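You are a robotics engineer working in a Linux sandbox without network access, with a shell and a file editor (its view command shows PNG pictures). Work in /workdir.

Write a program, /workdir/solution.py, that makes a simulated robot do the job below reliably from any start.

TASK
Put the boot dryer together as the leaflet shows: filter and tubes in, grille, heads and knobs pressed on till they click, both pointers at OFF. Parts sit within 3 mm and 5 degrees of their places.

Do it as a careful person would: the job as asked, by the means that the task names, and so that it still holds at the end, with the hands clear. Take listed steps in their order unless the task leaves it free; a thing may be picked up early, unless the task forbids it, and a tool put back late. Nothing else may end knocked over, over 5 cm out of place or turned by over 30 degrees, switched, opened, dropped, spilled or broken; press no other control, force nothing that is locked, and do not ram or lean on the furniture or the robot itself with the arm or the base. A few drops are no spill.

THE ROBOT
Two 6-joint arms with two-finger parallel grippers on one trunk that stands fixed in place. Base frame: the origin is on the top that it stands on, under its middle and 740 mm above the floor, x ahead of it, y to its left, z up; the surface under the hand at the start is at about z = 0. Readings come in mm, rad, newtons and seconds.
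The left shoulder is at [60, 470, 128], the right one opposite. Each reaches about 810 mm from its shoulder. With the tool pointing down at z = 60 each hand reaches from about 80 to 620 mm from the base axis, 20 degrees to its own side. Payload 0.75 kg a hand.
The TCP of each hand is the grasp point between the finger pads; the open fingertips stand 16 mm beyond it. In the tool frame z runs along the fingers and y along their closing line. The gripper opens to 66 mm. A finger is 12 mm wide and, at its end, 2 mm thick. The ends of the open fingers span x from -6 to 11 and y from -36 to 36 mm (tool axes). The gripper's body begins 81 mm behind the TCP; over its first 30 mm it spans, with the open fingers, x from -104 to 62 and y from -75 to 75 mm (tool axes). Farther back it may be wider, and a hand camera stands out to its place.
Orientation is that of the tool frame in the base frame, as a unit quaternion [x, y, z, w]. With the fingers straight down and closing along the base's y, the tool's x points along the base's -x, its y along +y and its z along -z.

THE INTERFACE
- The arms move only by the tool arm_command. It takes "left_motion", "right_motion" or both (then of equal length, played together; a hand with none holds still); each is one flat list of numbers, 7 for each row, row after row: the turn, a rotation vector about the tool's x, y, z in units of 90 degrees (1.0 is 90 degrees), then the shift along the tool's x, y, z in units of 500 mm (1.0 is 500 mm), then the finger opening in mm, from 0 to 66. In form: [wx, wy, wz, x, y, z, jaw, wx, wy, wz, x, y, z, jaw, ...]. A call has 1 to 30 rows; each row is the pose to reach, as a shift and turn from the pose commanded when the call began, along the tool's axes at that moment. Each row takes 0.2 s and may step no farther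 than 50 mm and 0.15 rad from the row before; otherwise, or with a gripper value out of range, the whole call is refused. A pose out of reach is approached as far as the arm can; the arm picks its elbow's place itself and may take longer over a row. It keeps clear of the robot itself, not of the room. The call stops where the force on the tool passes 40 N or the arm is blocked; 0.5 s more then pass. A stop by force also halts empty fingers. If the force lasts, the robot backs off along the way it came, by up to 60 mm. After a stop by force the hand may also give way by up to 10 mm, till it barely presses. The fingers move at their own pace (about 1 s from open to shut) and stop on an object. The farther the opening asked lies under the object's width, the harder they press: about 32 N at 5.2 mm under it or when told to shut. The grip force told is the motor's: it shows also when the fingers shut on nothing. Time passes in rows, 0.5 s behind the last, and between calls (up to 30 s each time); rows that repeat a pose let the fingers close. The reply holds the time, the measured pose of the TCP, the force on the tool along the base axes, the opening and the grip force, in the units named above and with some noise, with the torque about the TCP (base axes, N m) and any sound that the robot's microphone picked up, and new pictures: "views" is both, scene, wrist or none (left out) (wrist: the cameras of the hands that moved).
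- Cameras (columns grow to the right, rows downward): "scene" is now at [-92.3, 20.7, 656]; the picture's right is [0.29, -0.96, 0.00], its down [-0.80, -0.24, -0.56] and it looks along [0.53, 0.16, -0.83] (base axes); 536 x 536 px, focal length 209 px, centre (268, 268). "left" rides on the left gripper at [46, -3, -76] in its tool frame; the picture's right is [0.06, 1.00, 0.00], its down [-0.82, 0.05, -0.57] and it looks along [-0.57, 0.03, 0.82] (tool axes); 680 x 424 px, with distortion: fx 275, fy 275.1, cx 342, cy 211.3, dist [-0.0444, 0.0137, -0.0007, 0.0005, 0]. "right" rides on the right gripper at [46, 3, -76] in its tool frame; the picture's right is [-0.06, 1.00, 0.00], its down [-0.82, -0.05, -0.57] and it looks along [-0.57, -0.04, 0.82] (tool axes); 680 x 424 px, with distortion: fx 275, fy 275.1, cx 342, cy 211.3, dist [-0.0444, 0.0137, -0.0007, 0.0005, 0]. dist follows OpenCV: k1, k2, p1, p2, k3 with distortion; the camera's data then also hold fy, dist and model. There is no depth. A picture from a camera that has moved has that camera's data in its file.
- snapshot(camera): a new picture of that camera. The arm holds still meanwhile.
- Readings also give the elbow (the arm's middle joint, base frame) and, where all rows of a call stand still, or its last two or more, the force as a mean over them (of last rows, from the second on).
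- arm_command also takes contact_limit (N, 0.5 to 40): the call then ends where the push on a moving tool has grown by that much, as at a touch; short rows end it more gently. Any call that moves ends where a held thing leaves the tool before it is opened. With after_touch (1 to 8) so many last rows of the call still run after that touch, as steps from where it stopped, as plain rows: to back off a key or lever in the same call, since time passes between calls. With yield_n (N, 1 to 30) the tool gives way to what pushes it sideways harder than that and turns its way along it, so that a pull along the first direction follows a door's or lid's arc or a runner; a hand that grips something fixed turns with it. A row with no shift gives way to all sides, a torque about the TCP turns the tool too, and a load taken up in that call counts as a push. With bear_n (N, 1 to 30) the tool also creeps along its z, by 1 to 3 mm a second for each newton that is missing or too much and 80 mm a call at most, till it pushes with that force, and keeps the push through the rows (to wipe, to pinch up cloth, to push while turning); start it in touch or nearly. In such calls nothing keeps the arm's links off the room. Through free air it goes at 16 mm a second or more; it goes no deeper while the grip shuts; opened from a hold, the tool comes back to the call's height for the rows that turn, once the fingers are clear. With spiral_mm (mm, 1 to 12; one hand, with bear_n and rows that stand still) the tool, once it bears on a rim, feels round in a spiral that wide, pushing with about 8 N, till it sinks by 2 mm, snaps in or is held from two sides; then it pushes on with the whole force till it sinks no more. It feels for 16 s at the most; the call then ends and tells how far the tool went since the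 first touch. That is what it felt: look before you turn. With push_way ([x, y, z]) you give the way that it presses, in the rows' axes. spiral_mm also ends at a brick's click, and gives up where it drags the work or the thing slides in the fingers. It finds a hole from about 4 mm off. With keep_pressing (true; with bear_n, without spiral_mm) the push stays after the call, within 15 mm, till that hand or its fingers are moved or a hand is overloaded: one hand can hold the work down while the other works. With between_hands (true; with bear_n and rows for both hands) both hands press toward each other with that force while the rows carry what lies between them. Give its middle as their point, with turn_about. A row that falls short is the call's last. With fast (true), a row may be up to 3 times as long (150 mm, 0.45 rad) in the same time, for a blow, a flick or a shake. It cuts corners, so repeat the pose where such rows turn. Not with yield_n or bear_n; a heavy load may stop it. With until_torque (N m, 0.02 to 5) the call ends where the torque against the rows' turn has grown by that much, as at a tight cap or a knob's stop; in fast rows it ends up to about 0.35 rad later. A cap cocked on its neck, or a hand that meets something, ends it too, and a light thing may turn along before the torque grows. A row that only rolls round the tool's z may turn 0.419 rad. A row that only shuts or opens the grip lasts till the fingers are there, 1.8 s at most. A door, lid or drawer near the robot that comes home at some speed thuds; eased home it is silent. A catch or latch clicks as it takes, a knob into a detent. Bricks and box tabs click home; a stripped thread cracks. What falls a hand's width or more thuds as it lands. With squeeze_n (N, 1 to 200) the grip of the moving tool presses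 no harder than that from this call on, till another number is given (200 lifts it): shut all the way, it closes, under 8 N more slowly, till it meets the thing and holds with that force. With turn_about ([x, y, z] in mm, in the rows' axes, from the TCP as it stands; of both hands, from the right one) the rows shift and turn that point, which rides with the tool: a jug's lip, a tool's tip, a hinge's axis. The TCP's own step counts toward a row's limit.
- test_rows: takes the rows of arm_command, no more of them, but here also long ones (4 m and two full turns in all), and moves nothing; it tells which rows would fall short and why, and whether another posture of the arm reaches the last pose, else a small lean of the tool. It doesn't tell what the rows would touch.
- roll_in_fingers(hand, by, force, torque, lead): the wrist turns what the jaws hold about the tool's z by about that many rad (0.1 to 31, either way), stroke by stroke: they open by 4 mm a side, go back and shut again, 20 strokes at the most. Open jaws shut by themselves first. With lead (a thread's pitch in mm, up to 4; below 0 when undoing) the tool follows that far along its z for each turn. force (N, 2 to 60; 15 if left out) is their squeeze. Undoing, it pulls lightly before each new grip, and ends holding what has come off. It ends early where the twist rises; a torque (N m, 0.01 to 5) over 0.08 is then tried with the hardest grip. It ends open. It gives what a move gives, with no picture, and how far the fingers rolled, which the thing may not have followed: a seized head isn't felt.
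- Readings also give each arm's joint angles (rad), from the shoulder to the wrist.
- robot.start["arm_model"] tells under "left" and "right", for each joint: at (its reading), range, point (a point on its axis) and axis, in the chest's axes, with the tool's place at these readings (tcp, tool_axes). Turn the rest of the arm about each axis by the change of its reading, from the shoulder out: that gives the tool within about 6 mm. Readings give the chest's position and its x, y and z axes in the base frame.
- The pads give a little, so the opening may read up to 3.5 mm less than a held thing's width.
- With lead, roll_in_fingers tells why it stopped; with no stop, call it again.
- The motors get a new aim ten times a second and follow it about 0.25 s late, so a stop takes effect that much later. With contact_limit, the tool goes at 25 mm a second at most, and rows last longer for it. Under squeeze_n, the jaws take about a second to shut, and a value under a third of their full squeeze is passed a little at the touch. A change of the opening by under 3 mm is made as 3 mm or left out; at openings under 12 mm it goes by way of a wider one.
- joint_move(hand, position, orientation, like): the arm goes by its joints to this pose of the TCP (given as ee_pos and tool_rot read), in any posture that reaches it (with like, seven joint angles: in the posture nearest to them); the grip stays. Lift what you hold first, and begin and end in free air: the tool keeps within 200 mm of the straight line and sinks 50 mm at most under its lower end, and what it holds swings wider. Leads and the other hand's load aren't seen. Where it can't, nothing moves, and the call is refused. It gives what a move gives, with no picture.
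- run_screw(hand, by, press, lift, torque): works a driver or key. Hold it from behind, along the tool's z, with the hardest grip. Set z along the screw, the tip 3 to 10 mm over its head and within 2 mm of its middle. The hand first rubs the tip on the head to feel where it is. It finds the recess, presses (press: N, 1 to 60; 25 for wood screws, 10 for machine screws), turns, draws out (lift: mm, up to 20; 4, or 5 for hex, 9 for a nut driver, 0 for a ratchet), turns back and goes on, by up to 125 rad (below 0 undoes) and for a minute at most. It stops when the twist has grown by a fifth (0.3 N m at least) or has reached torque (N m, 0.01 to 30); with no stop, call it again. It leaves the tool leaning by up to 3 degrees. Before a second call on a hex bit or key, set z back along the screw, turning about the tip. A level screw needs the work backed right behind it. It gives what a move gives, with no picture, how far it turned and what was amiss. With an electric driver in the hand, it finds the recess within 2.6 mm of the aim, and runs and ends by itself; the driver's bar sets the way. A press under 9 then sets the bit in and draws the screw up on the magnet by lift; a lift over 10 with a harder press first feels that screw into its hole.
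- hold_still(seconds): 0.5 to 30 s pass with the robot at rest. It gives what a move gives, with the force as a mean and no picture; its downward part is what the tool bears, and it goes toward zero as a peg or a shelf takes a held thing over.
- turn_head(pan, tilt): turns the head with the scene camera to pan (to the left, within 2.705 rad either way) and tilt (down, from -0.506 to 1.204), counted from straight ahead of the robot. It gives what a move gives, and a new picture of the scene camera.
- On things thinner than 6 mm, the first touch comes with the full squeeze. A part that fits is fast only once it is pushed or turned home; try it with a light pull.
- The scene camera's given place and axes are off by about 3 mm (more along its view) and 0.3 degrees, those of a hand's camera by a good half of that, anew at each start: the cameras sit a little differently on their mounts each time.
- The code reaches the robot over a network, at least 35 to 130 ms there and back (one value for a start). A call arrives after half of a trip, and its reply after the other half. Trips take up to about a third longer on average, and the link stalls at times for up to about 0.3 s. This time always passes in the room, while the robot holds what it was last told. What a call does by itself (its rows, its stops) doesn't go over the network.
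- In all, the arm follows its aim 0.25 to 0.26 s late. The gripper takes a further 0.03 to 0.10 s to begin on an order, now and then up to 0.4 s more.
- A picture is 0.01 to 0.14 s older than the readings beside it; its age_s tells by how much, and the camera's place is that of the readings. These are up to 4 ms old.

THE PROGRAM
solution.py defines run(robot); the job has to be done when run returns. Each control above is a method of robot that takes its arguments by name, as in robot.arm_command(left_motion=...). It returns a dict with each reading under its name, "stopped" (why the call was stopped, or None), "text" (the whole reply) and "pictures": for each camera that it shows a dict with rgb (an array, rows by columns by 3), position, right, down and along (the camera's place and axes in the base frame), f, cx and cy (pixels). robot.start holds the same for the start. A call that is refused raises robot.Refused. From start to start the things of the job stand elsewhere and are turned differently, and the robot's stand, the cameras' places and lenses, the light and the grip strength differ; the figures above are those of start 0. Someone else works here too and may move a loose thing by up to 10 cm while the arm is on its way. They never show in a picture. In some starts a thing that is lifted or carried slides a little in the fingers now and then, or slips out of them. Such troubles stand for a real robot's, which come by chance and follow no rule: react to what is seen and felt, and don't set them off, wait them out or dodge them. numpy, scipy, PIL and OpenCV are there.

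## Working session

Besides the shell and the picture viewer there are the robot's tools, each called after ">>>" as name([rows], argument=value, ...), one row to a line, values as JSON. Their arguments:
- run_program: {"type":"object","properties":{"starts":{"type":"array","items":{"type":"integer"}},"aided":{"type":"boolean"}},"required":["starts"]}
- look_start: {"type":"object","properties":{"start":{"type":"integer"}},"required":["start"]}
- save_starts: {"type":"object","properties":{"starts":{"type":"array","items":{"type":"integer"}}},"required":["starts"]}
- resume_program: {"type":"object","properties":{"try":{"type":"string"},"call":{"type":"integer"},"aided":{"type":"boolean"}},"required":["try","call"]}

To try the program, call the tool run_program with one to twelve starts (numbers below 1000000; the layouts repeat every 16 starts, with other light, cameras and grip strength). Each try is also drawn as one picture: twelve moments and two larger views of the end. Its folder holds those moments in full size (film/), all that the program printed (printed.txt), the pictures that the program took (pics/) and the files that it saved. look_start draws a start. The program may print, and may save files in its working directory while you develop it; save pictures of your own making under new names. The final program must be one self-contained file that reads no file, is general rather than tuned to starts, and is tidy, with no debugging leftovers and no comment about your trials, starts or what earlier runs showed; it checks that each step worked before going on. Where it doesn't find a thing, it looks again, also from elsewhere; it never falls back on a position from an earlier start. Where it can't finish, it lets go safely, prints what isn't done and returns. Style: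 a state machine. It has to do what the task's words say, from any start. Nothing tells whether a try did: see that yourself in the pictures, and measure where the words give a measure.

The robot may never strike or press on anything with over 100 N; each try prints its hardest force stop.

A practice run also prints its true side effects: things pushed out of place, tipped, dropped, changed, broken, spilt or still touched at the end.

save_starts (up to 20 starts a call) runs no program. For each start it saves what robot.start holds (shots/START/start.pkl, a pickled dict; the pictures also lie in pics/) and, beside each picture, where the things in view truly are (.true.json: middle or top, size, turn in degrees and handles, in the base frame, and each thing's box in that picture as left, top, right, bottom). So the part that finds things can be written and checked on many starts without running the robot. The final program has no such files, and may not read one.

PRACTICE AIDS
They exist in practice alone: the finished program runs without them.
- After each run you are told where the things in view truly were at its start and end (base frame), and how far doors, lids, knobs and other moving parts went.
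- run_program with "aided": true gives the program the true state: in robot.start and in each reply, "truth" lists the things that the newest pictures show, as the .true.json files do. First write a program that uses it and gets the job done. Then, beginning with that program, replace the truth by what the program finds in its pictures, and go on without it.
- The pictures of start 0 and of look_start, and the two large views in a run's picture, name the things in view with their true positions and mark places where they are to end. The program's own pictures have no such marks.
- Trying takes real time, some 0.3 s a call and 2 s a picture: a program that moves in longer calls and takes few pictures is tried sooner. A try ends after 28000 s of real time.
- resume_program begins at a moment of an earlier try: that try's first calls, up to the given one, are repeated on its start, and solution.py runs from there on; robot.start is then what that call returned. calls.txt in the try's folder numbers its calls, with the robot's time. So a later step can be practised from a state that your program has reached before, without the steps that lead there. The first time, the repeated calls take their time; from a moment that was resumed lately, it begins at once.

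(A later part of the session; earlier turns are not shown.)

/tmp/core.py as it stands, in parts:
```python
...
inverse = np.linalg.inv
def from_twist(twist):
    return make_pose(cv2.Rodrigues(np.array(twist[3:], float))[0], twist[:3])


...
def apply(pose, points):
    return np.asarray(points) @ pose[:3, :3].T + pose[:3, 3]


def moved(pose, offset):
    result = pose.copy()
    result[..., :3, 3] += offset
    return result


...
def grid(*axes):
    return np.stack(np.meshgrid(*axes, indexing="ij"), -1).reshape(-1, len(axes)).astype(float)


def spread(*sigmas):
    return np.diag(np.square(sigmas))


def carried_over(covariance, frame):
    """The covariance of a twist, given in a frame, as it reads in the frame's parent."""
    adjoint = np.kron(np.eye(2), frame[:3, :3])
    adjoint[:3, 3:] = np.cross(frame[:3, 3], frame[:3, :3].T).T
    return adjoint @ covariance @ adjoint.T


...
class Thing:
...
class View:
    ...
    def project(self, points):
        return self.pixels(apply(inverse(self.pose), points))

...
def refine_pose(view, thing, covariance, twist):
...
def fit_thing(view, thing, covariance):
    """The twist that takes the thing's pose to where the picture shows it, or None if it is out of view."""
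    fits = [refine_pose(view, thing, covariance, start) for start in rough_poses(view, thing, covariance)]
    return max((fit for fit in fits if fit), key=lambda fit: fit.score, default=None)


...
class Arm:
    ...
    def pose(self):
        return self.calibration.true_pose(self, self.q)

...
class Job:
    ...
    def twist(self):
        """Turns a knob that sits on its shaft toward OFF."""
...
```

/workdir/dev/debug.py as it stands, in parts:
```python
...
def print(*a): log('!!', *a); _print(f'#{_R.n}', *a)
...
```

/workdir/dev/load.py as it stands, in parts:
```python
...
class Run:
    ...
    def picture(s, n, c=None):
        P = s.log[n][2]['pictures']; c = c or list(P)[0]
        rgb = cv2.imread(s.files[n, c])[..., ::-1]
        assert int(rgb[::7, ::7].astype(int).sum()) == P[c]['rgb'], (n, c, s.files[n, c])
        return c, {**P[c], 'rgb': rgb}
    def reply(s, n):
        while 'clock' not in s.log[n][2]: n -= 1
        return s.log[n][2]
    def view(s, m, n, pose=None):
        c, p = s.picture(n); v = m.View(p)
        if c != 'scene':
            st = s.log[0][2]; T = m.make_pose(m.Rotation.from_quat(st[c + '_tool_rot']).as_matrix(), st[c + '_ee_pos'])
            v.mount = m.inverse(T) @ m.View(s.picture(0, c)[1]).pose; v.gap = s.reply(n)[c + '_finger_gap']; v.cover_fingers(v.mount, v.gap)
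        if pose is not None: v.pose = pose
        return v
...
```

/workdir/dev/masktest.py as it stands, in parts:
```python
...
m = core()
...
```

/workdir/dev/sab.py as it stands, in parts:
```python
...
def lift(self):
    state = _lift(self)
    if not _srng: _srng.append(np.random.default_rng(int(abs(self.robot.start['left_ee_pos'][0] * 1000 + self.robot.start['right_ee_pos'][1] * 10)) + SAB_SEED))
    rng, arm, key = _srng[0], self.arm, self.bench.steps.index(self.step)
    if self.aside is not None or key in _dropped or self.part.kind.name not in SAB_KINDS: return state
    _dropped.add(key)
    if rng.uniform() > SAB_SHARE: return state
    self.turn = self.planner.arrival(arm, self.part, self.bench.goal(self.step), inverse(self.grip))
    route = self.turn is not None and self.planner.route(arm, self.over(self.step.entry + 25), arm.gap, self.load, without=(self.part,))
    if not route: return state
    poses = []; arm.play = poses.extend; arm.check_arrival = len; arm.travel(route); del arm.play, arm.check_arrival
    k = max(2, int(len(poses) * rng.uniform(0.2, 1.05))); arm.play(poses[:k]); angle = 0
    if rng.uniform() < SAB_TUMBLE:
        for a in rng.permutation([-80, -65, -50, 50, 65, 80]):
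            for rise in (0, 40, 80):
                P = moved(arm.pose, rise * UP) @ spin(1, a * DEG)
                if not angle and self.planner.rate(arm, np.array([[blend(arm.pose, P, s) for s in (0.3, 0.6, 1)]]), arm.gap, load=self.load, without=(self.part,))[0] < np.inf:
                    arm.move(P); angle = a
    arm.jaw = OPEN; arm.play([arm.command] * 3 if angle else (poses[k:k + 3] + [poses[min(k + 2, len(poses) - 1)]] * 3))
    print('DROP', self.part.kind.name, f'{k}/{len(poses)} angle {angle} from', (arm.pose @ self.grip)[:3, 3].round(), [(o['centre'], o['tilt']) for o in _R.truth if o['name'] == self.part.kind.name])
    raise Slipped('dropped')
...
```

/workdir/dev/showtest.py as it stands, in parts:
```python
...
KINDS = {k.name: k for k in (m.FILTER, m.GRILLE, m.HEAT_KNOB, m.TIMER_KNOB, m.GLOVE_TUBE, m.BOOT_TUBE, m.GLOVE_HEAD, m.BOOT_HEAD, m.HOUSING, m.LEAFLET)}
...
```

```bash
cd /workdir && sed -n 1,175p src/c_vision.py
```

```text
# ---------------------------------------------------------------- pictures

FINGER_OUTLINE = np.array([[10.5, -0.3, 17.5], [10.5, 3, 17.5], [22.5, 28, -39], [25, 28, -46], [25, 90, -46],
                           [-24, 90, -62], [-22, 0.8, -60], [-2, -0.3, 12]])


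class View:
    """A picture with its lens. Its pose is the camera's: x to the right, y down, z along the view."""

    def __init__(self, picture):
        self.rgb = cv2.GaussianBlur(np.asarray(picture["rgb"], np.float32), (0, 0), 0.6)
        self.size = np.array(self.rgb.shape[1::-1])
        self.focal = np.array([picture["f"], picture.get("fy", picture["f"])])
        self.centre = np.array([picture["cx"], picture["cy"]])
        self.lens = np.array(picture.get("dist", np.zeros(5)))
        axes = Rotation.from_matrix(np.array([picture["right"], picture["down"], picture["along"]]).T)
        self.pose = make_pose(axes.as_matrix(), picture["position"])
        self.covered = np.zeros(self.rgb.shape[:2], np.uint8)
        self.blockers = []

    def pixels(self, points):
        """Projects points that are given in the camera's frame."""
        flat = np.clip(points[..., :2] / np.maximum(points[..., 2:], 1.0), -4, 4)
        x, y = flat[..., 0], flat[..., 1]
        k1, k2, p1, p2 = self.lens[:4]
        square = np.minimum(x * x + y * y, 2.5)
        radial = 1 + k1 * square + k2 * square ** 2
        bent = np.stack([x * radial + 2 * p1 * x * y + p2 * (square + 2 * x * x),
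                         y * radial + 2 * p2 * x * y + p1 * (square + 2 * y * y)], -1)
        return bent * self.focal + self.centre

    def project(self, points):
        return self.pixels(apply(inverse(self.pose), points))

    def cover_fingers(self, mount, gap):
        for side in (-1, 1):
            outline = (FINGER_OUTLINE + (0, gap / 2, 0)) * (1, side, 1)
            dense = np.vstack([np.linspace(a, b, 8) for a, b in zip(outline, np.roll(outline, -1, 0))])
            cv2.fillPoly(self.covered, [np.round(self.pixels(apply(inverse(mount), dense))).astype(np.int32)], 1)
        self.covered = cv2.dilate(self.covered, np.ones((9, 9), np.uint8))

    def hull(self, points):
        """A mask of the pixels that the convex hull of the points fills."""
        local = apply(inverse(self.pose), points)
        mask = np.zeros_like(self.covered)
        if (local[:, 2] > 20).sum() > 2:
            cv2.fillConvexPoly(mask, cv2.convexHull(np.round(self.pixels(local[local[:, 2] > 20])).astype(np.int32)), 1)
        return mask

    def lookup(self, image, pixels):
        index = np.clip(np.round(pixels).astype(int), 0, self.size - 1)
        return image[index[..., 1], index[..., 0]]

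    def sample(self, image, pixels):
        grid = pixels.reshape(len(pixels), -1, 2).astype(np.float32)
        values = cv2.remap(image, grid[..., 0], grid[..., 1], cv2.INTER_LINEAR, borderMode=cv2.BORDER_REPLICATE)
        return values.reshape(pixels.shape[:-1] + image.shape[2:])

    def shows(self, pixels):
        inside = ((pixels > 3) & (pixels < self.size - 4)).all(-1)
        return inside & (self.lookup(self.covered, pixels) == 0)


def hidden_by(solids, points, eye, growth):
    """Which points lie behind one of the upright cylinders (x, y, radius, bottom, top), seen from the eye."""
    ray = eye - points
    rise = np.where(np.abs(ray[:, 2]) < 1e-6, 1e-6, ray[:, 2])
    run = np.maximum((ray[:, :2] ** 2).sum(1), 1e-9)
    hidden = np.zeros(len(points), bool)
    for x, y, radius, bottom, top in solids:
        ends = np.sort([(bottom - growth - points[:, 2]) / rise, (top + growth - points[:, 2]) / rise], 0)
        offset = points[:, :2] - (x, y)
        first, last = np.maximum(ends[0], 0), np.minimum(ends[1], 1)
        share = np.clip(-(offset * ray[:, :2]).sum(1) / run, first, np.maximum(first, last))
        hidden |= (first < last) & (np.linalg.norm(offset + share[:, None] * ray[:, :2], axis=1) < radius + growth)
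    return hidden


def in_sight(view, thing, points):
    """Which of the points, given in the base frame, no other known thing hides."""
    clear = np.ones(len(points), bool)
    for other in view.blockers:
        if other is not thing:
            local = inverse(other.pose)
            own, eye = apply(local, points), apply(local, view.pose[:3, 3])
            clear &= ~hidden_by(other.kind.solids, own, eye, 1.0)
            if other.kind is HOUSING:
                clear &= ~HOUSING.hides(own, eye)
    return clear


class Outline:
    """The visible edges of a thing at a trial pose, as they fall into a picture."""

    def __init__(self, view, thing, pose):
        local = inverse(view.pose) @ pose
        eye = inverse(local)[:3, 3]
        edges = thing.kind.edges(eye)
        edges = edges[~hidden_by(thing.kind.solids, edges[:, :3], eye, -0.05)]
        pixels = view.pixels(apply(local, edges[:, :3]))
        edges = edges[view.shows(pixels) & in_sight(view, thing, apply(pose, edges[:, :3]))]
        points = edges[:, :3]
        self.pixels = view.pixels(apply(local, points))

        def flow(directions):
            return (view.pixels(apply(local, points + 0.01 * directions)) - self.pixels) / 0.01

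        self.along = unit(flow(edges[:, 3:6]))
        self.normal = self.along[:, ::-1] * (-1, 1)
        self.polarity = np.sign((flow(edges[:, 6:]) * self.normal).sum(1))
        self.flow = np.stack([flow(axis) for axis in np.eye(3)]
                             + [flow(np.cross(axis, points) / 100) * 100 for axis in np.eye(3)], -1)

    def strength(self, steps):
        """How strong an edge of the expected sort each colour step across the outline is."""
        polarity = self.polarity.reshape((-1,) + (1,) * (steps.ndim - 2))
        return np.where(polarity == 0, np.sqrt((steps ** 2).mean(-1)), np.maximum(polarity * steps.mean(-1), 0))

    def profiles(self, view, reach):
        """The edge strength on a short line across each sample, in half pixels."""
        offsets = np.arange(-reach - 1, reach + 1.1, 0.5)
        line = self.pixels[:, None] + self.normal[:, None] * offsets[:, None]
        colours = sum(view.sample(view.rgb, line + aside * self.along[:, None]) for aside in (-1, 0, 1)) / 3
        strength = self.strength(colours[:, 2:] - colours[:, :-2])
        return offsets[1:-1], strength * view.shows(line[:, 1:-1])


@dataclass
class Fit:
    twist: np.ndarray
    covariance: np.ndarray
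    matched: float
    count: int
    score: float


def rough_poses(view, thing, covariance):
    """A few twists within the uncertainty that lay the thing's outline on edges of the picture."""
    outline = Outline(view, thing, thing.pose)
    if len(outline.pixels) < 12:
        return []
    root = np.linalg.cholesky(covariance)
    doubt = np.sqrt(((outline.flow @ root) ** 2).sum((1, 2)).mean())
    starts = [np.zeros(6)]
    if doubt < 2:
        return starts
    smooth = cv2.GaussianBlur(view.rgb, (0, 0), min(2.2, 0.7 + doubt / 8))
    slopes = [cv2.Sobel(smooth, -1, *order) / 8 * (view.covered == 0)[..., None] for order in ((1, 0), (0, 1))]
    random = np.random.default_rng(0)

    def rate(draws):
        pixels = outline.pixels[:, None] + np.einsum("nij,kj->nki", outline.flow, draws @ root.T)
        steps = sum(view.lookup(slopes[i], pixels) * outline.normal[:, i, None, None] for i in (0, 1))
        strength = outline.strength(steps)
        return (strength / (strength + 2.5)).mean(0) - 0.002 * (draws ** 2).sum(1)

    draws = random.normal(size=(int(min(5000, 400 + 12 * doubt ** 2)), 6)) * 1.4
    rating = rate(draws)
    for _ in range(3):
        best = draws[rating.argmax()]
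        for scale in (4, 2):
            near = best + random.normal(size=(120, 6)) * min(0.7, scale / doubt)
            near[0] = best
            best = near[rate(near).argmax()]
        starts.append(root @ best)
        apart = np.abs(outline.flow[::6] @ root @ (draws - best).T).max(1).mean(0)
        rating[apart < 4] = -1
    return starts


def refine_pose(view, thing, covariance, twist):
    prior = inverse(covariance)
    for width in (2.5, 1.2, 0.7):
        outline = Outline(view, thing, thing.pose @ from_twist(twist))
        count = len(outline.pixels)
```

```bash
cd /workdir && sed -n 175,205p src/c_vision.py; sed -n 96,101p src/b_shapes.py; i=0; for c in 039_start144:647 039_start144:411 039_start144:1041 039_start145:590; do python3 dev/over.py $c; python3 -c "
import cv2; a=cv2.imread('/tmp/a.png'); cv2.imwrite('/tmp/o$i.png', cv2.resize(a,None,fx=.62,fy=.62,interpolation=cv2.INTER_AREA))"; i=$((i+1)); done; python3 dev/mont.py /tmp/m.png 2 1 1 /tmp/o0.png /tmp/o1.png /tmp/o2.png /tmp/o3.png
```

```text
        count = len(outline.pixels)
        if count < 12:
            return None
        offsets, strength = outline.profiles(view, math.ceil(2.5 * width))
        before, middle, after = strength[:, :-2], strength[:, 1:-1], strength[:, 2:]
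        peaks = np.where((middle >= before) & (middle > after) & (middle > 1.5), middle / (middle + 5), 0)
        places = offsets[1:-1] + 0.25 * (before - after) / np.minimum(before - 2 * middle + after, -1e-6)
        jacobian = np.einsum("ni,nij->nj", outline.normal, outline.flow)
        step, rows = np.zeros(6), np.arange(count)
        for _ in range(5):
            misses = np.where(peaks > 0, places, 99) - (jacobian @ step)[:, None]
            support = peaks / (1 + (misses / width) ** 2) ** 2
            chosen = support.argmax(1)
            weight, miss = support[rows, chosen], misses[rows, chosen]
            information = jacobian.T @ (jacobian * weight[:, None])
            step += np.linalg.solve(information + prior, jacobian.T @ (weight * miss) - prior @ (twist + step))
        twist = to_twist(from_twist(twist) @ from_twist(step))
    matched = float(((np.abs(miss) < 0.8) & (peaks[rows, chosen] > 0.3)).mean())
    score = (weight.sum() - 0.5 * twist @ prior @ twist) / (count + 20)
    return Fit(twist, inverse(information + prior), matched, count, score)


def fit_thing(view, thing, covariance):
    """The twist that takes the thing's pose to where the picture shows it, or None if it is out of view."""
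    fits = [refine_pose(view, thing, covariance, start) for start in rough_poses(view, thing, covariance)]
    return max((fit for fit in fits if fit), key=lambda fit: fit.score, default=None)


def right_way_round(view, part):
    """By how many edge samples the picture speaks for the part's ends being as they are thought, and not swapped."""
    view = copy.copy(view)
GLOVE_TUBE = Kind("glove tube", "white",
                  ((12.8, 0), (12.8, 20.5), (15.5, 20.5), (15.5, 94.4), (11.5, 94.4), (11.5, 108.5), (10.3, 110)),
                  (50, 68), bore=9)
BOOT_TUBE = Kind("boot tube", "white",
                 ((17.3, 0), (17.3, 20.5), (20, 20.5), (20, 149.2), (16, 149.2), (16, 163.5), (14.8, 165)),
                 (100, 122), bore=13.6)
```

View /tmp/m.png

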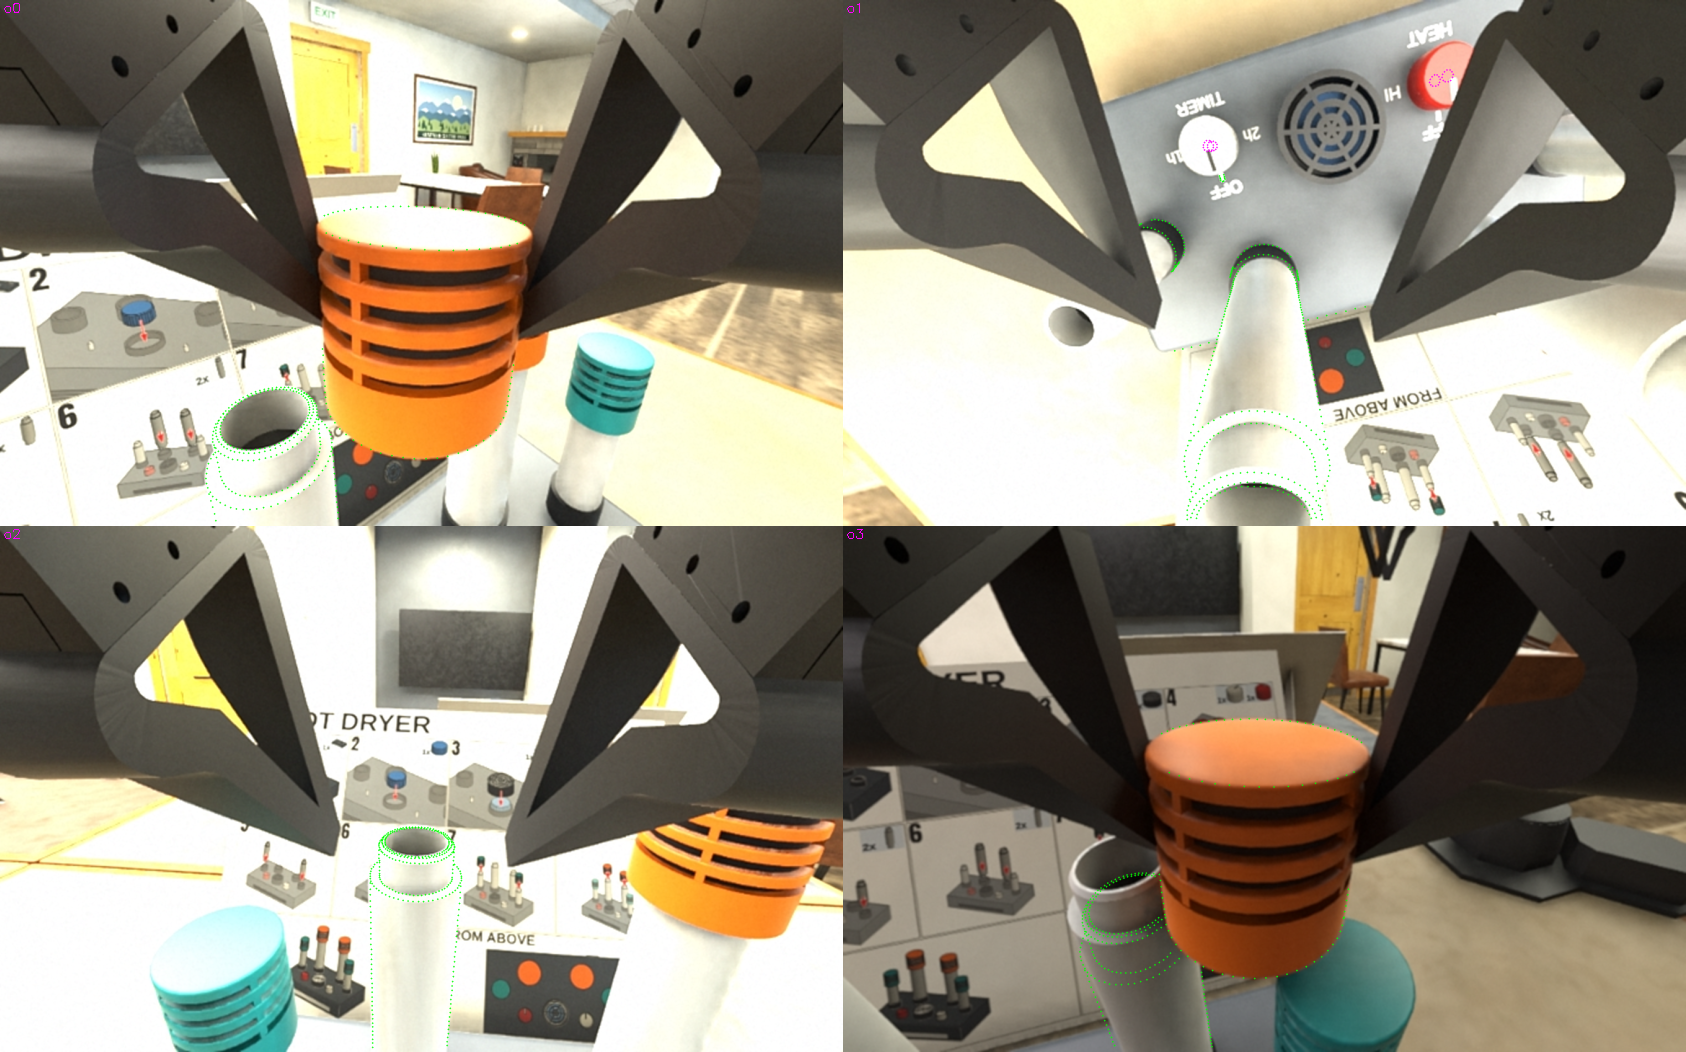

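```bash
cd /workdir && python3 - <<'E'
import glob,cv2,numpy as np
out=[]
for d in sorted(glob.glob('runs/03[02469]_*')):
    r=[]
    for c in ('left','right','scene'):
        F=sorted(glob.glob(f'{d}/pics/*_{c}.png'))[2::9][:6]
        I=[cv2.imread(f) for f in F]
        r.append((np.mean([(i.min(2)>243).mean() for i in I]),np.mean([i.mean() for i in I])))
    out.append((max(x[0] for x in r),d[5:],' '.join('%.2f/%3.0f'%x for x in r)))
out.sort(reverse=True)
for o in out[:10]: print(o[1],o[2])
print('darkest'); 
for o in sorted(out,key=lambda o:min(float(x.split('/')[1]) for x in o[2].replace('/ ','/').split()))[:4]: print(o[1],o[2])
E
grep -n "RESULT\|fit-scene dryer\|^!!\|APPROACH" runs/039_start145/trace.txt | cut -c1-150 | sed -n 18,50p; cat dev/showtest.py | head -20
```

```text
039_start144 0.15/153 0.00/ 87 0.00/118
032_start77 0.00/ 94 0.00/103 0.01/127
034_start120 0.00/ 97 0.00/103 0.01/145
032_start79 0.00/ 97 0.00/ 89 0.01/126
039_start139 0.00/ 84 0.00/ 97 0.01/124
032_start78 0.00/103 0.00/103 0.00/135
036_start135 0.00/ 90 0.00/ 77 0.00/157
036_start132 0.00/ 82 0.00/ 82 0.00/ 95
036_start124 0.00/ 81 0.00/123 0.00/108
034_start112 0.00/ 89 0.00/ 98 0.00/123
darkest
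030_start67 0.00/ 69 0.00/ 62 0.00/ 81
032_start90 0.00/ 64 0.00/ 78 0.00/ 99
030_start66 0.00/ 78 0.00/ 65 0.00/100
039_start140 0.00/ 73 0.00/ 65 0.00/118
198:   RESULT heat knob@[283.7 136.8  77.2] lean 0 yaw -135.7 rel [-0.3  0.2  0.9] survey turn -0.5 
200:   #199 fit-scene dryer base: m=0.82 n=512 s=0.47 d=[-0.3  0.7  0. ] [-0.   0.   0.3]
203:#199 t=359.3 cpu=41 APPROACH left timer knob@[-73.3 150.   10.2] lean 0 yaw 0.0 tilt 10 aside=False
205:   #203 fit-scene dryer base: m=0.82 n=512 s=0.47 d=[-0.4  0.8  0. ] [-0.   0.   0.3]
207:#203 t=369.2 cpu=42 APPROACH left timer knob@[-70.1 150.1   9.8] lean 0 yaw -1.7 tilt 10 aside=False
209:   #207 fit-scene dryer base: m=0.81 n=512 s=0.47 d=[-0.4  0.9  0. ] [-0.   0.   0.3]
247:   RESULT timer knob@[186.7  40.7  76.3] lean 1 yaw -136.5 rel [-0.   0.2  0.2] survey turn -1.3 
249:   #245 fit-scene dryer base: m=0.83 n=500 s=0.48 d=[-0.2  0.9  0. ] [-0.   0.   0.3]
252:#245 t=429.8 cpu=46 APPROACH left glove tube@[376.2 312.4  55. ] lean 0 yaw 0.0 tilt 10 aside=False
254:   #248 fit-scene dryer base: m=0.83 n=500 s=0.47 d=[-0.2  1.   0. ] [-0.   0.   0.3]
290:   RESULT glove tube@[359.5 140.2 122.1] lean 0 yaw -63.3 rel [-0.5 -0.9  0.8] survey turn 72.0 
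292:   #285 fit-scene dryer base: m=0.83 n=449 s=0.48 d=[0.1 0.1 0. ] [-0.   0.   0.3]
295:#285 t=482.6 cpu=51 APPROACH left glove tube@[427.9 339.9  55. ] lean 0 yaw 0.0 tilt 20 aside=False
297:   #288 fit-scene dryer base: m=0.84 n=447 s=0.48 d=[-0.   0.1  0. ] [-0.   0.   0.4]
335:   RESULT glove tube@[182.6 -34.2 120.7] lean 0 yaw -51.5 rel [-0.6  0.4  0. ] survey turn 84.0 
337:   #330 fit-scene dryer base: m=0.86 n=373 s=0.47 d=[-0.9  1.4  0. ] [-0.   0.   0.4]
340:#330 t=546.5 cpu=56 APPROACH left boot tube@[478.4 250.8  82.5] lean 0 yaw 0.0 tilt 10 aside=False
342:   #333 fit-scene dryer base: m=0.88 n=375 s=0.46 d=[-0.9  1.4  0. ] [-0.   0.   0.3]
392:   RESULT boot tube@[341.9  65.8 149.1] lean 0 yaw -39.5 rel [-0.5 -0.5  0.4] survey turn 96.0 
394:   #383 fit-scene dryer base: m=0.84 n=313 s=0.44 d=[-1.4  1.   0. ] [-0.   0.   0.3]
397:#383 t=614.6 cpu=60 APPROACH left boot tube@[378.8 543.9  82.5] lean 0 yaw 0.0 tilt 20 aside=False
399:   #386 fit-scene dryer base: m=0.84 n=311 s=0.44 d=[-1.4  1.   0. ] [-0.   0.   0.3]
448:   RESULT boot tube@[256.  -18.  147.8] lean 0 yaw -75.5 rel [-0.6 -0.5 -0.5] survey turn 60.0 
450:   #436 fit-scene dryer base: m=0.81 n=223 s=0.45 d=[-2.4  1.4  0. ] [-0.   0.   0.3]
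453:#436 t=684.2 cpu=67 APPROACH right glove head@[ -54.2 -148.2   23. ] lean 0 yaw 0.0 tilt 10 aside=False
455:   #441 fit-scene dryer base: m=0.80 n=223 s=0.44 d=[-2.4  1.4  0. ] [-0.   0.   0.3]
498:   RESULT glove head@[182.4 -34.  181.7] lean 1 yaw -51.5 rel [-0.3  0.4 -1.9] survey turn 0.0 
500:   #485 fit-scene dryer base: m=0.81 n=205 s=0.45 d=[-2.5  1.7  0. ] [-0.   0.   0.3]
503:#485 t=750.9 cpu=70 APPROACH left glove head@[ 56. 255.  23.] lean 0 yaw 0.0 tilt 10 aside=False
505:   #489 fit-scene dryer base: m=0.82 n=205 s=0.45 d=[-2.5  1.7  0. ] [-0.   0.   0.3]
544:   RESULT glove head@[361.3 137.6 183. ] lean 3 yaw 152.5 rel [ 2.7 -0.6 -2.2] survey turn -144.0 
546:   #530 fit-scene dryer base: m=0.78 n=213 s=0.46 d=[-1.9  1.6  0. ] [-0.   0.   0.2]
549:#530 t=817.8 cpu=73 APPROACH left boot head@[192.3 310.2  25. ] lean 0 yaw 0.0 tilt 20 aside=False
import sys; sys.path.insert(0,'/workdir/dev')
from masktest import *
KINDS = {k.name: k for k in (m.FILTER, m.GRILLE, m.HEAT_KNOB, m.TIMER_KNOB, m.GLOVE_TUBE, m.BOOT_TUBE, m.GLOVE_HEAD, m.BOOT_HEAD, m.HOUSING, m.LEAFLET)}
def bench_at(R, n):
    S = pickle.load(open(R.dir + '/states.pkl', 'rb')); st = [s for s in S if s[0] < n][-1]
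    r, arms, cal = arms_at(R, n); b = m.Bench(r, arms, cal)
    b.things += [m.Thing(KINDS[k], p) for k, p in st[2]]
    b.dryer = next(t for t in b.things if t.kind is m.HOUSING); b.leaflet = next((t for t in b.things if t.kind is m.LEAFLET), None)
    return b, b.mask_robot(R.view(m, n))
if __name__ == '__main__':
    out = []
    for a in sys.argv[1:]:
        name, n = a.split(':'); R = Run(name); n = int(n); b, v = bench_at(R, n)
        img = np.ascontiguousarray(R.picture(n)[1]['rgb'][..., ::-1]); F = m.Finder(v, [b.dryer, b.leaflet])
        c = v.project(b.dryer.pose[:3, 3] + (0, 0, 90)).astype(int); crop = lambda im: cv2.resize(im[c[1]-50:c[1]+40, c[0]-60:c[0]+60], None, fx=5, fy=5, interpolation=cv2.INTER_NEAREST)
        A = crop(img); W = crop(np.repeat((F.maps['white'] * 255).astype(np.uint8)[..., None], 3, 2))
        for p in b.things:
            if p.kind not in (m.HOUSING, m.LEAFLET) and not b.shows(v, p):
                core = v.project(m.apply(p.pose, np.outer(np.linspace(0.25, 0.7, 5) * p.kind.height, m.UP)))
                print(a, p.kind.name, p.pose[:3, 3], v.lookup(F.tones, core).round(2).tolist())
```

```bash
cd /workdir && T=runs/039_start145/trace.txt; sed -n '/^#530 .*APPROACH/,/^#591/p' $T | grep -v " push " | cut -c1-160 | tail -42; echo ...; sed -n '/^#636/,$p' $T | grep "fit \|^#\|^!!" | grep -v scene | cut -c1-150 | tail -32
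```

```text
   #545 fit boot head: m=0.93 n=81 s=0.45 d=[-0.1 -0.1  0.1] [-0.6  0.4  0. ]
   #545 fit boot head: m=0.93 n=81 s=0.46 d=[-0.1 -0.1  0.1] [-0.6  0.4 -0. ]
   pads in part [-0.6 -1.4 26.6] gap 51.8 boot head@[383.3  94.2 274.9] lean 1 yaw -123.7 
   #545 fit boot tube: m=0.84 n=326 s=0.48 d=[-0.   0.2  0.5] [0.1 0.1 0. ]
#545 t=843.5 cpu=74 ALIGN
   #548 fit boot head: m=0.88 n=80 s=0.46 d=[-0.1 -0.1  0.1] [-0.  0.  0.]
   #548 fit boot head: m=0.90 n=80 s=0.45 d=[-0.1 -0.1  0.1] [-0. -0.  0.]
   pads in part [-0.5 -1.3 26.5] gap 51.8 boot head@[341.1  64.6 268.8] lean 0 yaw -124.1 
   #548 fit boot tube: m=0.97 n=92 s=0.47 d=[-0.5 -0.6  0.1] [-0.1  0.1  0. ]
   settled [-0.7 -0.1 -1. ] [-0.   0.2  0.2] #553
#553 t=852.1 cpu=75 PRESS
   #565 t=864.3 arm_command {} | heard: snap
#565 t=864.3 cpu=75 STROKE
#571 t=872.5 cpu=75 VERIFY
   #572 fit dryer base: m=0.87 n=75 s=0.37 d=[ 0.8 -0.1  0.1] [ 0.  -0.  -0.2]
   #572 fit boot head: m=0.93 n=139 s=0.51 d=[ 0.6  0.6 -1.1] [-0.3  0.3 -0. ]
   RESULT boot head@[341.6  63.4 239.9] lean 1 yaw -123.8 rel [ 0.6 -0.4 -1. ] survey turn -84.0 
#572 t=872.5 cpu=75 SURVEY
   #574 fit-scene dryer base: m=0.78 n=209 s=0.45 d=[-2.3  1.7  0. ] [-0.   0.   0.3]
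#574 t=879.2 cpu=75 CALIBRATE
#574 t=879.2 cpu=75 CHOOSE
#574 t=879.2 cpu=75 APPROACH left boot head@[254.8 502.6  25. ] lean 0 yaw 0.0 tilt 30 aside=False
   #576 fit boot head: m=0.99 n=140 s=0.51 d=[ 0.5 -4.1  0.5] [0. 0. 0.]
   #577 fit-scene dryer base: m=0.77 n=208 s=0.45 d=[-2.3  1.7  0. ] [-0.   0.   0.3]
#577 t=885.9 cpu=76 TAKE
   #579 fit boot head: m=0.92 n=140 s=0.45 d=[0.  0.1 0.5] [ 0.  -0.1 -0. ]
   settled [ 0.3  1.2 -0.9] [ 0.   0.2 -0.2] #581
   settled [-0.2  0.6 -0.1] [-0.1  0.  -0.1] #584
#585 t=894.6 cpu=76 LIFT
   #587 fit boot head: m=0.91 n=86 s=0.44 d=[-0.4  0.7  0.9] [ 0.3 -0.3 -0. ]
   #587 fit boot head: m=0.92 n=86 s=0.45 d=[-0.4  0.7  0.9] [ 0.3 -0.4 -0. ]
   pads in part [-0.   0.4 26.7] gap 52.2 boot head@[252.5 498.4  73.4] lean 1 yaw 0.1 
#587 t=896.0 cpu=76 CARRY
   #590 fit boot head: m=0.95 n=86 s=0.52 d=[ 0.2 -0.3  0.3] [-0.5 -0.4  0. ]
   #590 fit boot head: m=0.94 n=86 s=0.52 d=[ 0.2 -0.3  0.3] [-0.5 -0.4  0. ]
   pads in part [ 0.   0.5 26.4] gap 52.2 boot head@[211.8 -40.6 264.4] lean 2 yaw 176.2 
   #590 fit boot tube: m=0.31 n=220 s=0.13 d=[ 0.4 -0.4 -0.3] [ 0.7  1.4 -0. ]
   #590 fit boot tube: m=0.38 n=220 s=0.17 d=[ 8.1 -5.1 -0.9] [-0.7 -0.7 -0. ]
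   #591 fit-scene dryer base: m=0.74 n=150 s=0.43 d=[-2.7  1.5  0. ] [-0.   0.   0.2]
   lost boot tube@[255.2 -19.2 148.3] lean 0 yaw -75.9
!! carry: the boot tube isn't where it was
#591 t=910.1 cpu=78 RECOVER
...
#666 t=1142.6 cpu=128 APPROACH right boot tube@[253.8 -18.4 148.5] lean 0 yaw 0.0 tilt 10 aside=False
   #669 fit boot tube: m=0.90 n=356 s=0.60 d=[ 1.7 -1.2  0.3] [ 0.  -0.2 -0. ]
#670 t=1163.3 cpu=128 VERIFY
   #671 fit dryer base: m=0.83 n=133 s=0.51 d=[-0.  -0.2 -0.1] [ 0. -0.  0.]
   #671 fit boot tube: m=0.91 n=356 s=0.60 d=[-0.3  0.1  0.3] [ 0. -0. -0.]
#671 t=1163.3 cpu=129 SURVEY
#674 t=1172.1 cpu=129 CALIBRATE
#674 t=1172.1 cpu=129 CHOOSE
#674 t=1172.1 cpu=129 APPROACH left boot head@[430. 330.  25.] lean 0 yaw -12.0 tilt 20 aside=False
   #676 fit boot head: m=0.96 n=139 s=0.47 d=[ 3.8 -4.1  1.2] [-0.1  0.3 -0. ]
#677 t=1177.0 cpu=130 TAKE
   #679 fit boot head: m=0.91 n=139 s=0.41 d=[0.1 0.1 0.6] [-0.   0.1  0. ]
#686 t=1186.7 cpu=130 LIFT
   #688 fit boot head: m=0.96 n=81 s=0.50 d=[-0.5 -0.1  0.6] [-0.2  0.1 -0. ]
   #688 fit boot head: m=0.95 n=81 s=0.50 d=[-0.5 -0.1  0.6] [-0.2  0.1 -0. ]
#688 t=1188.1 cpu=130 CARRY
   #691 fit boot head: m=0.94 n=80 s=0.48 d=[-0.   0.   0.1] [-0.4 -0.1  0. ]
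   #691 fit boot head: m=0.94 n=80 s=0.48 d=[-0.   0.   0.1] [-0.4 -0.1  0. ]
   #691 fit boot tube: m=0.91 n=278 s=0.53 d=[-1.4 -0.3  0.5] [ 0.2  0.1 -0. ]
#691 t=1198.9 cpu=131 ALIGN
   #694 fit boot head: m=0.94 n=80 s=0.48 d=[-0.1  0.1  0. ] [0. 0. 0.]
   #694 fit boot head: m=0.94 n=80 s=0.48 d=[-0.1  0.1  0. ] [-0.  0.  0.]
   #694 fit boot tube: m=0.84 n=97 s=0.36 d=[ 0.4  1.3 -0.2] [ 0.1 -0.1 -0.2]
#700 t=1208.3 cpu=131 PRESS
#714 t=1222.6 cpu=131 STROKE
#720 t=1231.0 cpu=131 VERIFY
   #721 fit dryer base: m=0.90 n=59 s=0.40 d=[ 0.1 -0.2 -0.1] [-0.  -0.   0.1]
   #721 fit boot head: m=0.90 n=139 s=0.49 d=[ 1.3  0.7 -1.5] [0.2 0.3 0. ]
#721 t=1231.0 cpu=132 SURVEY
#724 t=1239.7 cpu=132 CALIBRATE
#724 t=1239.7 cpu=132 CHOOSE
!! The boot dryer is put together.
```

>>> save_starts(starts=[200,201,202,203,204,205,206,207,208,209,210,211,212,213,214,215,216,217,218,219])

```text
shots/200: start.pkl, pics/000_scene.true.json, pics/000_right.true.json, pics/000_left.true.json
shots/201: start.pkl, pics/000_scene.true.json, pics/000_right.true.json, pics/000_left.true.json
shots/202: start.pkl, pics/000_scene.true.json, pics/000_right.true.json, pics/000_left.true.json
shots/203: start.pkl, pics/000_scene.true.json, pics/000_right.true.json, pics/000_left.true.json
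shots/204: start.pkl, pics/000_scene.true.json, pics/000_right.true.json, pics/000_left.true.json
shots/205: start.pkl, pics/000_scene.true.json, pics/000_right.true.json, pics/000_left.true.json
shots/206: start.pkl, pics/000_scene.true.json, pics/000_right.true.json, pics/000_left.true.json
shots/207: start.pkl, pics/000_scene.true.json, pics/000_right.true.json, pics/000_left.true.json
shots/208: start.pkl, pics/000_scene.true.json, pics/000_right.true.json, pics/000_left.true.json
shots/209: start.pkl, pics/000_scene.true.json, pics/000_right.true.json, pics/000_left.true.json
shots/210: start.pkl, pics/000_scene.true.json, pics/000_right.true.json, pics/000_left.true.json
shots/211: start.pkl, pics/000_scene.true.json, pics/000_right.true.json, pics/000_left.true.json
shots/212: start.pkl, pics/000_scene.true.json, pics/000_right.true.json, pics/000_left.true.json
shots/213: start.pkl, pics/000_scene.true.json, pics/000_right.true.json, pics/000_left.true.json
shots/214: start.pkl, pics/000_scene.true.json, pics/000_right.true.json, pics/000_left.true.json
shots/215: start.pkl, pics/000_scene.true.json, pics/000_right.true.json, pics/000_left.true.json
shots/216: start.pkl, pics/000_scene.true.json, pics/000_right.true.json, pics/000_left.true.json
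shots/217: start.pkl, pics/000_scene.true.json, pics/000_right.true.json, pics/000_left.true.json
shots/218: start.pkl, pics/000_scene.true.json, pics/000_right.true.json, pics/000_left.true.json
shots/219: start.pkl, pics/000_scene.true.json, pics/000_right.true.json, pics/000_left.true.json
```

```bash
cd /workdir && cat > /tmp/t.py <<'E'
import sys; sys.path.insert(0,'/workdir/dev')
from showtest import *
R=Run('039_start145')
for n in (545,548,576,587,590,691):
    r=R.reply(n); print(n, r['left_joint angles'], r['left_contact_force'], r['left_moment'], R.log[n][2]['pictures']['left'].get('age_s'))
for n in (588,589): print(R.log[n][2]['text'][:60].split('\n')[0], len(R.log[n][1]['left_motion'])//7, R.log[n][2]['left_ee_pos'], R.log[n][2]['left_joint angles'])
print(R.log[590][2]['pictures']['left']['position'])
f=[f for f in R.fits if f[0]==590 and f[1]=='boot tube'][0]
print(np.sqrt(np.diag(f[3])))
v=R.view(m,590,f[4]); v.blockers=[m.Thing(KINDS[a],p) for a,p in f[5]]
t=m.Thing(m.BOOT_TUBE,f[2])
for s,a in ((3,.02),(6,.03),(10,.05)):
    C=f[3]+m.carried_over(m.spread(s,s,s,a,a,a), m.inverse(f[2])@f[4])
    g=m.fit_thing(v,t,C); P=t.pose@m.from_twist(g.twist); print(s,g.matched,g.count,g.twist[:3],np.degrees(g.twist[3:]), 'top shift', m.apply(P,(0,0,165))-m.apply(t.pose,(0,0,165)))
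E
python3 /tmp/t.py; python3 - <<'E'
import glob,cv2,numpy as np
for d in sorted(glob.glob('/workdir/shots/2[01]?')):
    r=[]
    for c in ('left','right','scene'):
        i=cv2.imread(f'{d}/pics/000_{c}.png'); r.append(((i.min(2)>243).mean(),i.mean()))
    print(d[-3:],' '.join('%.2f/%3.0f'%x for x in r),end=' | ')
E
```

```text
545 [0.866, 0.304, 0.0, 1.016, -0.042, 1.566, -0.073] [5.7, -5.4, 2.6] [0.05, 0.12, -0.02] 0.103
548 [0.981, 0.269, 0.0, 1.094, -0.075, 1.501, 0.035] [3.5, -5.5, 1.7] [0.1, 0.12, -0.01] 0.125
576 [0.353, -0.089, 0.0, 2.231, -0.379, 1.494, 2.527] [0.2, -0.5, 1.6] [0.05, 0.12, 0.03] 0.131
587 [0.278, -0.141, 0.0, 2.356, -0.426, 1.414, 2.494] [-1.1, 0.0, -2.7] [0.01, -0.09, -0.07] 0.103
590 [1.325, 0.323, 0.0, 1.068, -0.168, 1.346, 0.171] [-0.2, -1.1, -2.2] [0.11, 0.06, -0.01] 0.13
691 [1.292, 0.471, 0.0, 0.777, -0.065, 1.658, -0.007] [0.4, -2.0, -0.7] [0.1, 0.04, 0.02] 0.104
clock: 903.4 30 [355.5, 279.2, 329.1] [0.74, 0.049, 0.0, 1.201, -0.316, 1.936, 1.304]
clock: 910.1 30 [219.5, -31.6, 265.8] [1.325, 0.323, 0.0, 1.068, -0.168, 1.346, 0.171]
[181.8  31.5 314.4]
[2.37 2.36 1.65 0.02 0.02 0.01]
3 0.3632075471698113 212 [-1.66 -5.74  1.27] [-0.7   1.72 -0.33] top shift [-2.83 -4.12  1.17]
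6 0.3925233644859813 214 [ 7.98 -7.21 -9.55] [-3.03  1.19 -0.52] top shift [  4.28 -10.74  -9.81]
10 0.4129353233830846 201 [-17.78 -20.95   2.62] [-5.62  7.1  -0.55] top shift [-4.13 -3.77  0.55]
200 0.00/100 0.00/ 96 0.00/108 | 201 0.00/106 0.00/ 90 0.00/111 | 202 0.00/101 0.00/ 84 0.00/ 98 | 203 0.00/ 94 0.00/ 97 0.00/106 | 204 0.00/113 0.00/113 0.00/120 | 205 0.00/ 95 0.00/ 91 0.00/107 | 206 0.00/143 0.00/106 0.00/122 | 207 0.00/ 99 0.00/ 75 0.00/ 84 | 208 0.00/106 0.00/ 92 0.00/123 | 209 0.00/ 82 0.00/ 74 0.00/105 | 210 0.00/ 78 0.00/ 75 0.00/ 94 | 211 0.00/109 0.00/124 0.07/161 | 212 0.00/102 0.00/ 82 0.00/106 | 213 0.00/ 83 0.00/ 81 0.00/ 94 | 214 0.00/132 0.00/104 0.00/110 | 215 0.00/ 76 0.00/ 68 0.00/101 | 216 0.01/122 0.00/111 0.00/117 | 217 0.00/100 0.00/ 88 0.00/102 | 218 0.00/ 84 0.00/ 82 0.00/102 | 219 0.00/ 94 0.00/ 81 0.00/110 | 
```

```bash
cd /workdir && cat > /tmp/t.py <<'E'
import sys; sys.path.insert(0,'/workdir/dev')
from showtest import *
R=Run('039_start145')
v=R.view(m,590); T=v.pose@m.inverse(v.mount); print('tcp at snapshot',T[:3,3], 'at reply', R.log[589][2]['left_ee_pos'])
rows=np.array(R.log[589][1]['left_motion']).reshape(-1,7); print(np.linalg.norm(np.diff(rows[:,3:6],axis=0),axis=1)*500)
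print(R.log[589][2]['text'])
a=np.ascontiguousarray(R.picture(590)[1]['rgb'][::-1,::-1,::-1]); a=cv2.resize((255*(a/255.)**.6).astype(np.uint8),None,fx=1.5,fy=1.5,interpolation=cv2.INTER_CUBIC)
out=[]
for n in (577,591):
    b=np.ascontiguousarray(R.picture(n)[1]['rgb'][...,::-1]); c=R.view(m,n).project(np.array([255,-19,150.])).astype(int)
    out.append(cv2.resize(b[c[1]-53:c[1]+53,c[0]-53:c[0]+53],None,fx=3,fy=3,interpolation=cv2.INTER_CUBIC))
cv2.imwrite('/tmp/a.png',np.hstack([a,np.vstack(out)]))
E
python3 /tmp/t.py
```

```text
tcp at snapshot [220.49 -31.42 265.83] at reply [219.5, -31.6, 265.8]
[23.83 23.92 23.8  23.45 22.9  22.15 21.23 20.14 18.93 17.62 16.25 14.85 13.46 12.11 10.85  9.69  8.69  7.85  7.2   6.76  6.54  0.    5.1  10.63 17.65 20.26 15.18  8.16  0.  ]
clock: 910.1
left_ee_pos: [219.5, -31.6, 265.8]
left_tool_rot: [0.534, 0.817, -0.075, 0.204]
left_contact_force: [-0.2, -1.1, -2.2]
left_moment: [0.11, 0.06, -0.01]
left_finger_gap: 52.2
left_gripper_force: 32.8
left_joint angles: [1.325, 0.323, 0.0, 1.068, -0.168, 1.346, 0.171]
left_elbow: [97.0, 323.1, 394.1]
right_ee_pos: [288.6, -517.2, 353.5]
right_tool_rot: [0.007, 1.0, -0.007, 0.023]
right_contact_force: [-1.0, 0.0, 0.4]
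right_moment: [-0.02, -0.02, -0.06]
right_finger_gap: 65.8
right_gripper_force: 0.1
right_joint angles: [-0.199, -0.358, 0.0, 1.506, -0.007, 1.948, -0.188]
right_elbow: [12.1, -460.0, 429.8]
left joints allow a turn about the tool's z of: [3.142, -2.793]
chest position: [-0.2, 0.1, 128.0]
chest axes: [[1.0, 0.0, 0.0], [0.0, 1.0, 0.0], [0.0, 0.0, 1.0]]
head pan, tilt: [0.333, 1.11]
```

View /tmp/a.png

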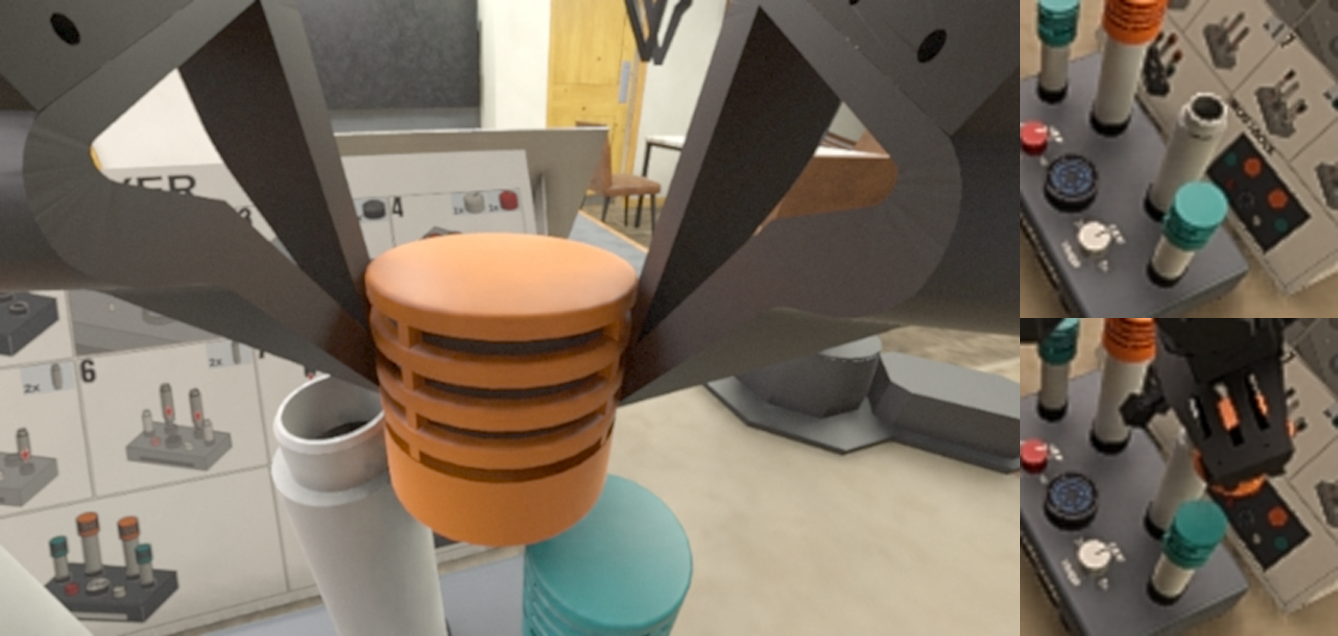

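```bash
cd /workdir && cat > /tmp/t.py <<'E'
import sys; sys.path.insert(0,'/workdir/dev')
from showtest import *
R=Run('039_start145')
f=[f for f in R.fits if f[0]==590 and f[1]=='boot tube'][0]
v=R.view(m,590,f[4]); v.blockers=[m.Thing(KINDS[a],p) for a,p in f[5]]
gh=min([b for b in v.blockers if b.kind is m.GLOVE_HEAD],key=lambda b:np.linalg.norm(b.pose[:3,3]-f[2][:3,3]))
for t0 in (m.Thing(m.BOOT_TUBE,f[2]),gh):
    res=[]
    B=v.blockers; v.blockers=[b for b in B if b is not gh or t0 is not gh]
    for d in m.grid(np.arange(-16,17,4),np.arange(-16,17,4),np.arange(-16,17,4)):
        t=m.Thing(t0.kind,m.moved(t0.pose,d)); g=m.refine_pose(v,t,m.spread(2,2,2,.01,.01,.001),np.zeros(6))
        if g: P=t.pose@m.from_twist(g.twist); res.append((g.score,g.matched,g.count,m.apply(P,(0,0,t.kind.height))-m.apply(t0.pose,(0,0,t.kind.height))))
    v.blockers=B
    for r in sorted(res,key=lambda r:-r[0])[:3]: print(t0.kind.name,'%.2f %.2f %d'%r[:3],r[3], 'cam', v.pose[:3,:3].T@r[3])
E
python3 /tmp/t.py;  sed -n '/^#591 .*RECOVER/,/^#636/p' runs/039_start145/trace.txt | grep "fit dryer\|^#" | cut -c1-130 | head -30;  sed -n 1,40p runs/039_start145/trace.txt | grep "fit dryer\|^#" | cut -c1-130
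```

```text
boot tube 0.39 0.75 184 [-0.05 -7.39 15.79] cam [-3.71 16.99 -1.26]
boot tube 0.26 0.56 182 [ 0.83 -8.51 14.06] cam [-3.49 16.07  0.76]
boot tube 0.25 0.64 190 [ 3.34 -9.08 12.37] cam [-1.56 15.33  3.05]
glove head 0.38 0.83 71 [ 1.21 -8.88 14.34] cam [-3.33 16.55  1.09]
glove head 0.37 0.85 72 [ 1.2  -9.01 14.12] cam [-3.4  16.4   1.29]
glove head 0.30 0.75 71 [  1.12 -10.    13.35] cam [-3.95 16.07  2.38]
#591 t=910.1 cpu=78 RECOVER
#593 t=913.9 cpu=78 SURVEY
#596 t=922.8 cpu=78 PUT_ASIDE
#606 t=938.5 cpu=78 SURVEY
#608 t=944.4 cpu=78 CALIBRATE
#608 t=944.4 cpu=78 SEARCH
   #612 fit dryer base: none
   #614 fit dryer base: m=0.49 n=132 s=0.25 d=[-2.1  1.4 -0.7] [ 0.2  0.2 -0.3]
   #616 fit dryer base: m=0.70 n=286 s=0.39 d=[2.4 1.8 3.8] [ 0.2 -0.4 -0. ]
   #619 fit dryer base: m=0.76 n=297 s=0.41 d=[-0.1  1.4  1. ] [ 0.1  0.1 -0. ]
   #621 fit dryer base: m=0.85 n=110 s=0.44 d=[-2.6  0.9  0.6] [0.1 0.3 0.1]
   #625 fit dryer base: m=0.51 n=209 s=0.31 d=[ 0.2 -0.8  0.6] [-0.1 -0.  -0. ]
   #628 fit dryer base: none
   #630 fit dryer base: m=0.49 n=74 s=0.31 d=[-1.  -1.9  1.4] [-0.1  0.2  0.1]
   #632 fit dryer base: m=0.56 n=277 s=0.39 d=[-2.1 -1.5  1.8] [-0.   0.2  0.1]
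   #634 fit dryer base: m=0.64 n=200 s=0.42 d=[ 0.7  0.4 -0.1] [ 0.1 -0.1  0.1]
#636 t=1026.5 cpu=111 CHOOSE
#0 t=0 cpu=1 STOW
#2 t=6.9 cpu=1 SURVEY
#3 t=6.9 cpu=12 CALIBRATE
   #5 fit dryer base: m=0.96 n=546 s=0.58 d=[-28.1 -14.2  -8.6] [-2.7  4.7 -2.5]
   #7 fit dryer base: m=0.94 n=555 s=0.52 d=[ 1.2 -1.6 -1.8] [-0.5 -0.   0. ]
   #9 fit dryer base: m=0.96 n=538 s=0.57 d=[-0.5  1.6  0.1] [0.1 0.1 0.1]
#11 t=38.0 cpu=14 CALIBRATE
   #13 fit dryer base: m=0.90 n=565 s=0.58 d=[ -3.6 -11.7  10. ] [-0.7  1.9 -1.3]
   #15 fit dryer base: m=0.98 n=561 s=0.69 d=[ 1.4 -2.  -1.6] [-0.  -0.1  0. ]
   #17 fit dryer base: m=0.88 n=486 s=0.49 d=[-0.8  2.2  0.1] [-0.   0.1  0.1]
#20 t=63.0 cpu=17 CALIBRATE
#20 t=63.0 cpu=17 SEARCH
   #24 fit dryer base: m=0.81 n=502 s=0.42 d=[ 2.9 -0.   2. ] [-0.3 -0.3 -0.4]
   #26 fit dryer base: m=0.74 n=600 s=0.36 d=[3.7 2.5 5.8] [ 0.3 -0.5 -0.1]
   #28 fit dryer base: m=0.95 n=293 s=0.53 d=[ 0.4  0.  -0.6] [-0.1 -0.  -0. ]
   #31 fit dryer base: m=0.93 n=450 s=0.50 d=[-0.  -2.1 -1. ] [-0.3  0.1 -0. ]
   #33 fit dryer base: none
   #37 fit dryer base: m=0.73 n=63 s=0.39 d=[ 0.9 -0.3 -0.4] [-0.  -0.1  0. ]
   #39 fit dryer base: m=0.91 n=573 s=0.60 d=[-0.6  0.4  0.3] [ 0. -0.  0.]
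   #42 fit dryer base: none
   #44 fit dryer base: none
   #46 fit dryer base: m=1.00 n=389 s=0.66 d=[ 0.3 -1.3  0.5] [-0.   0.1  0. ]
```

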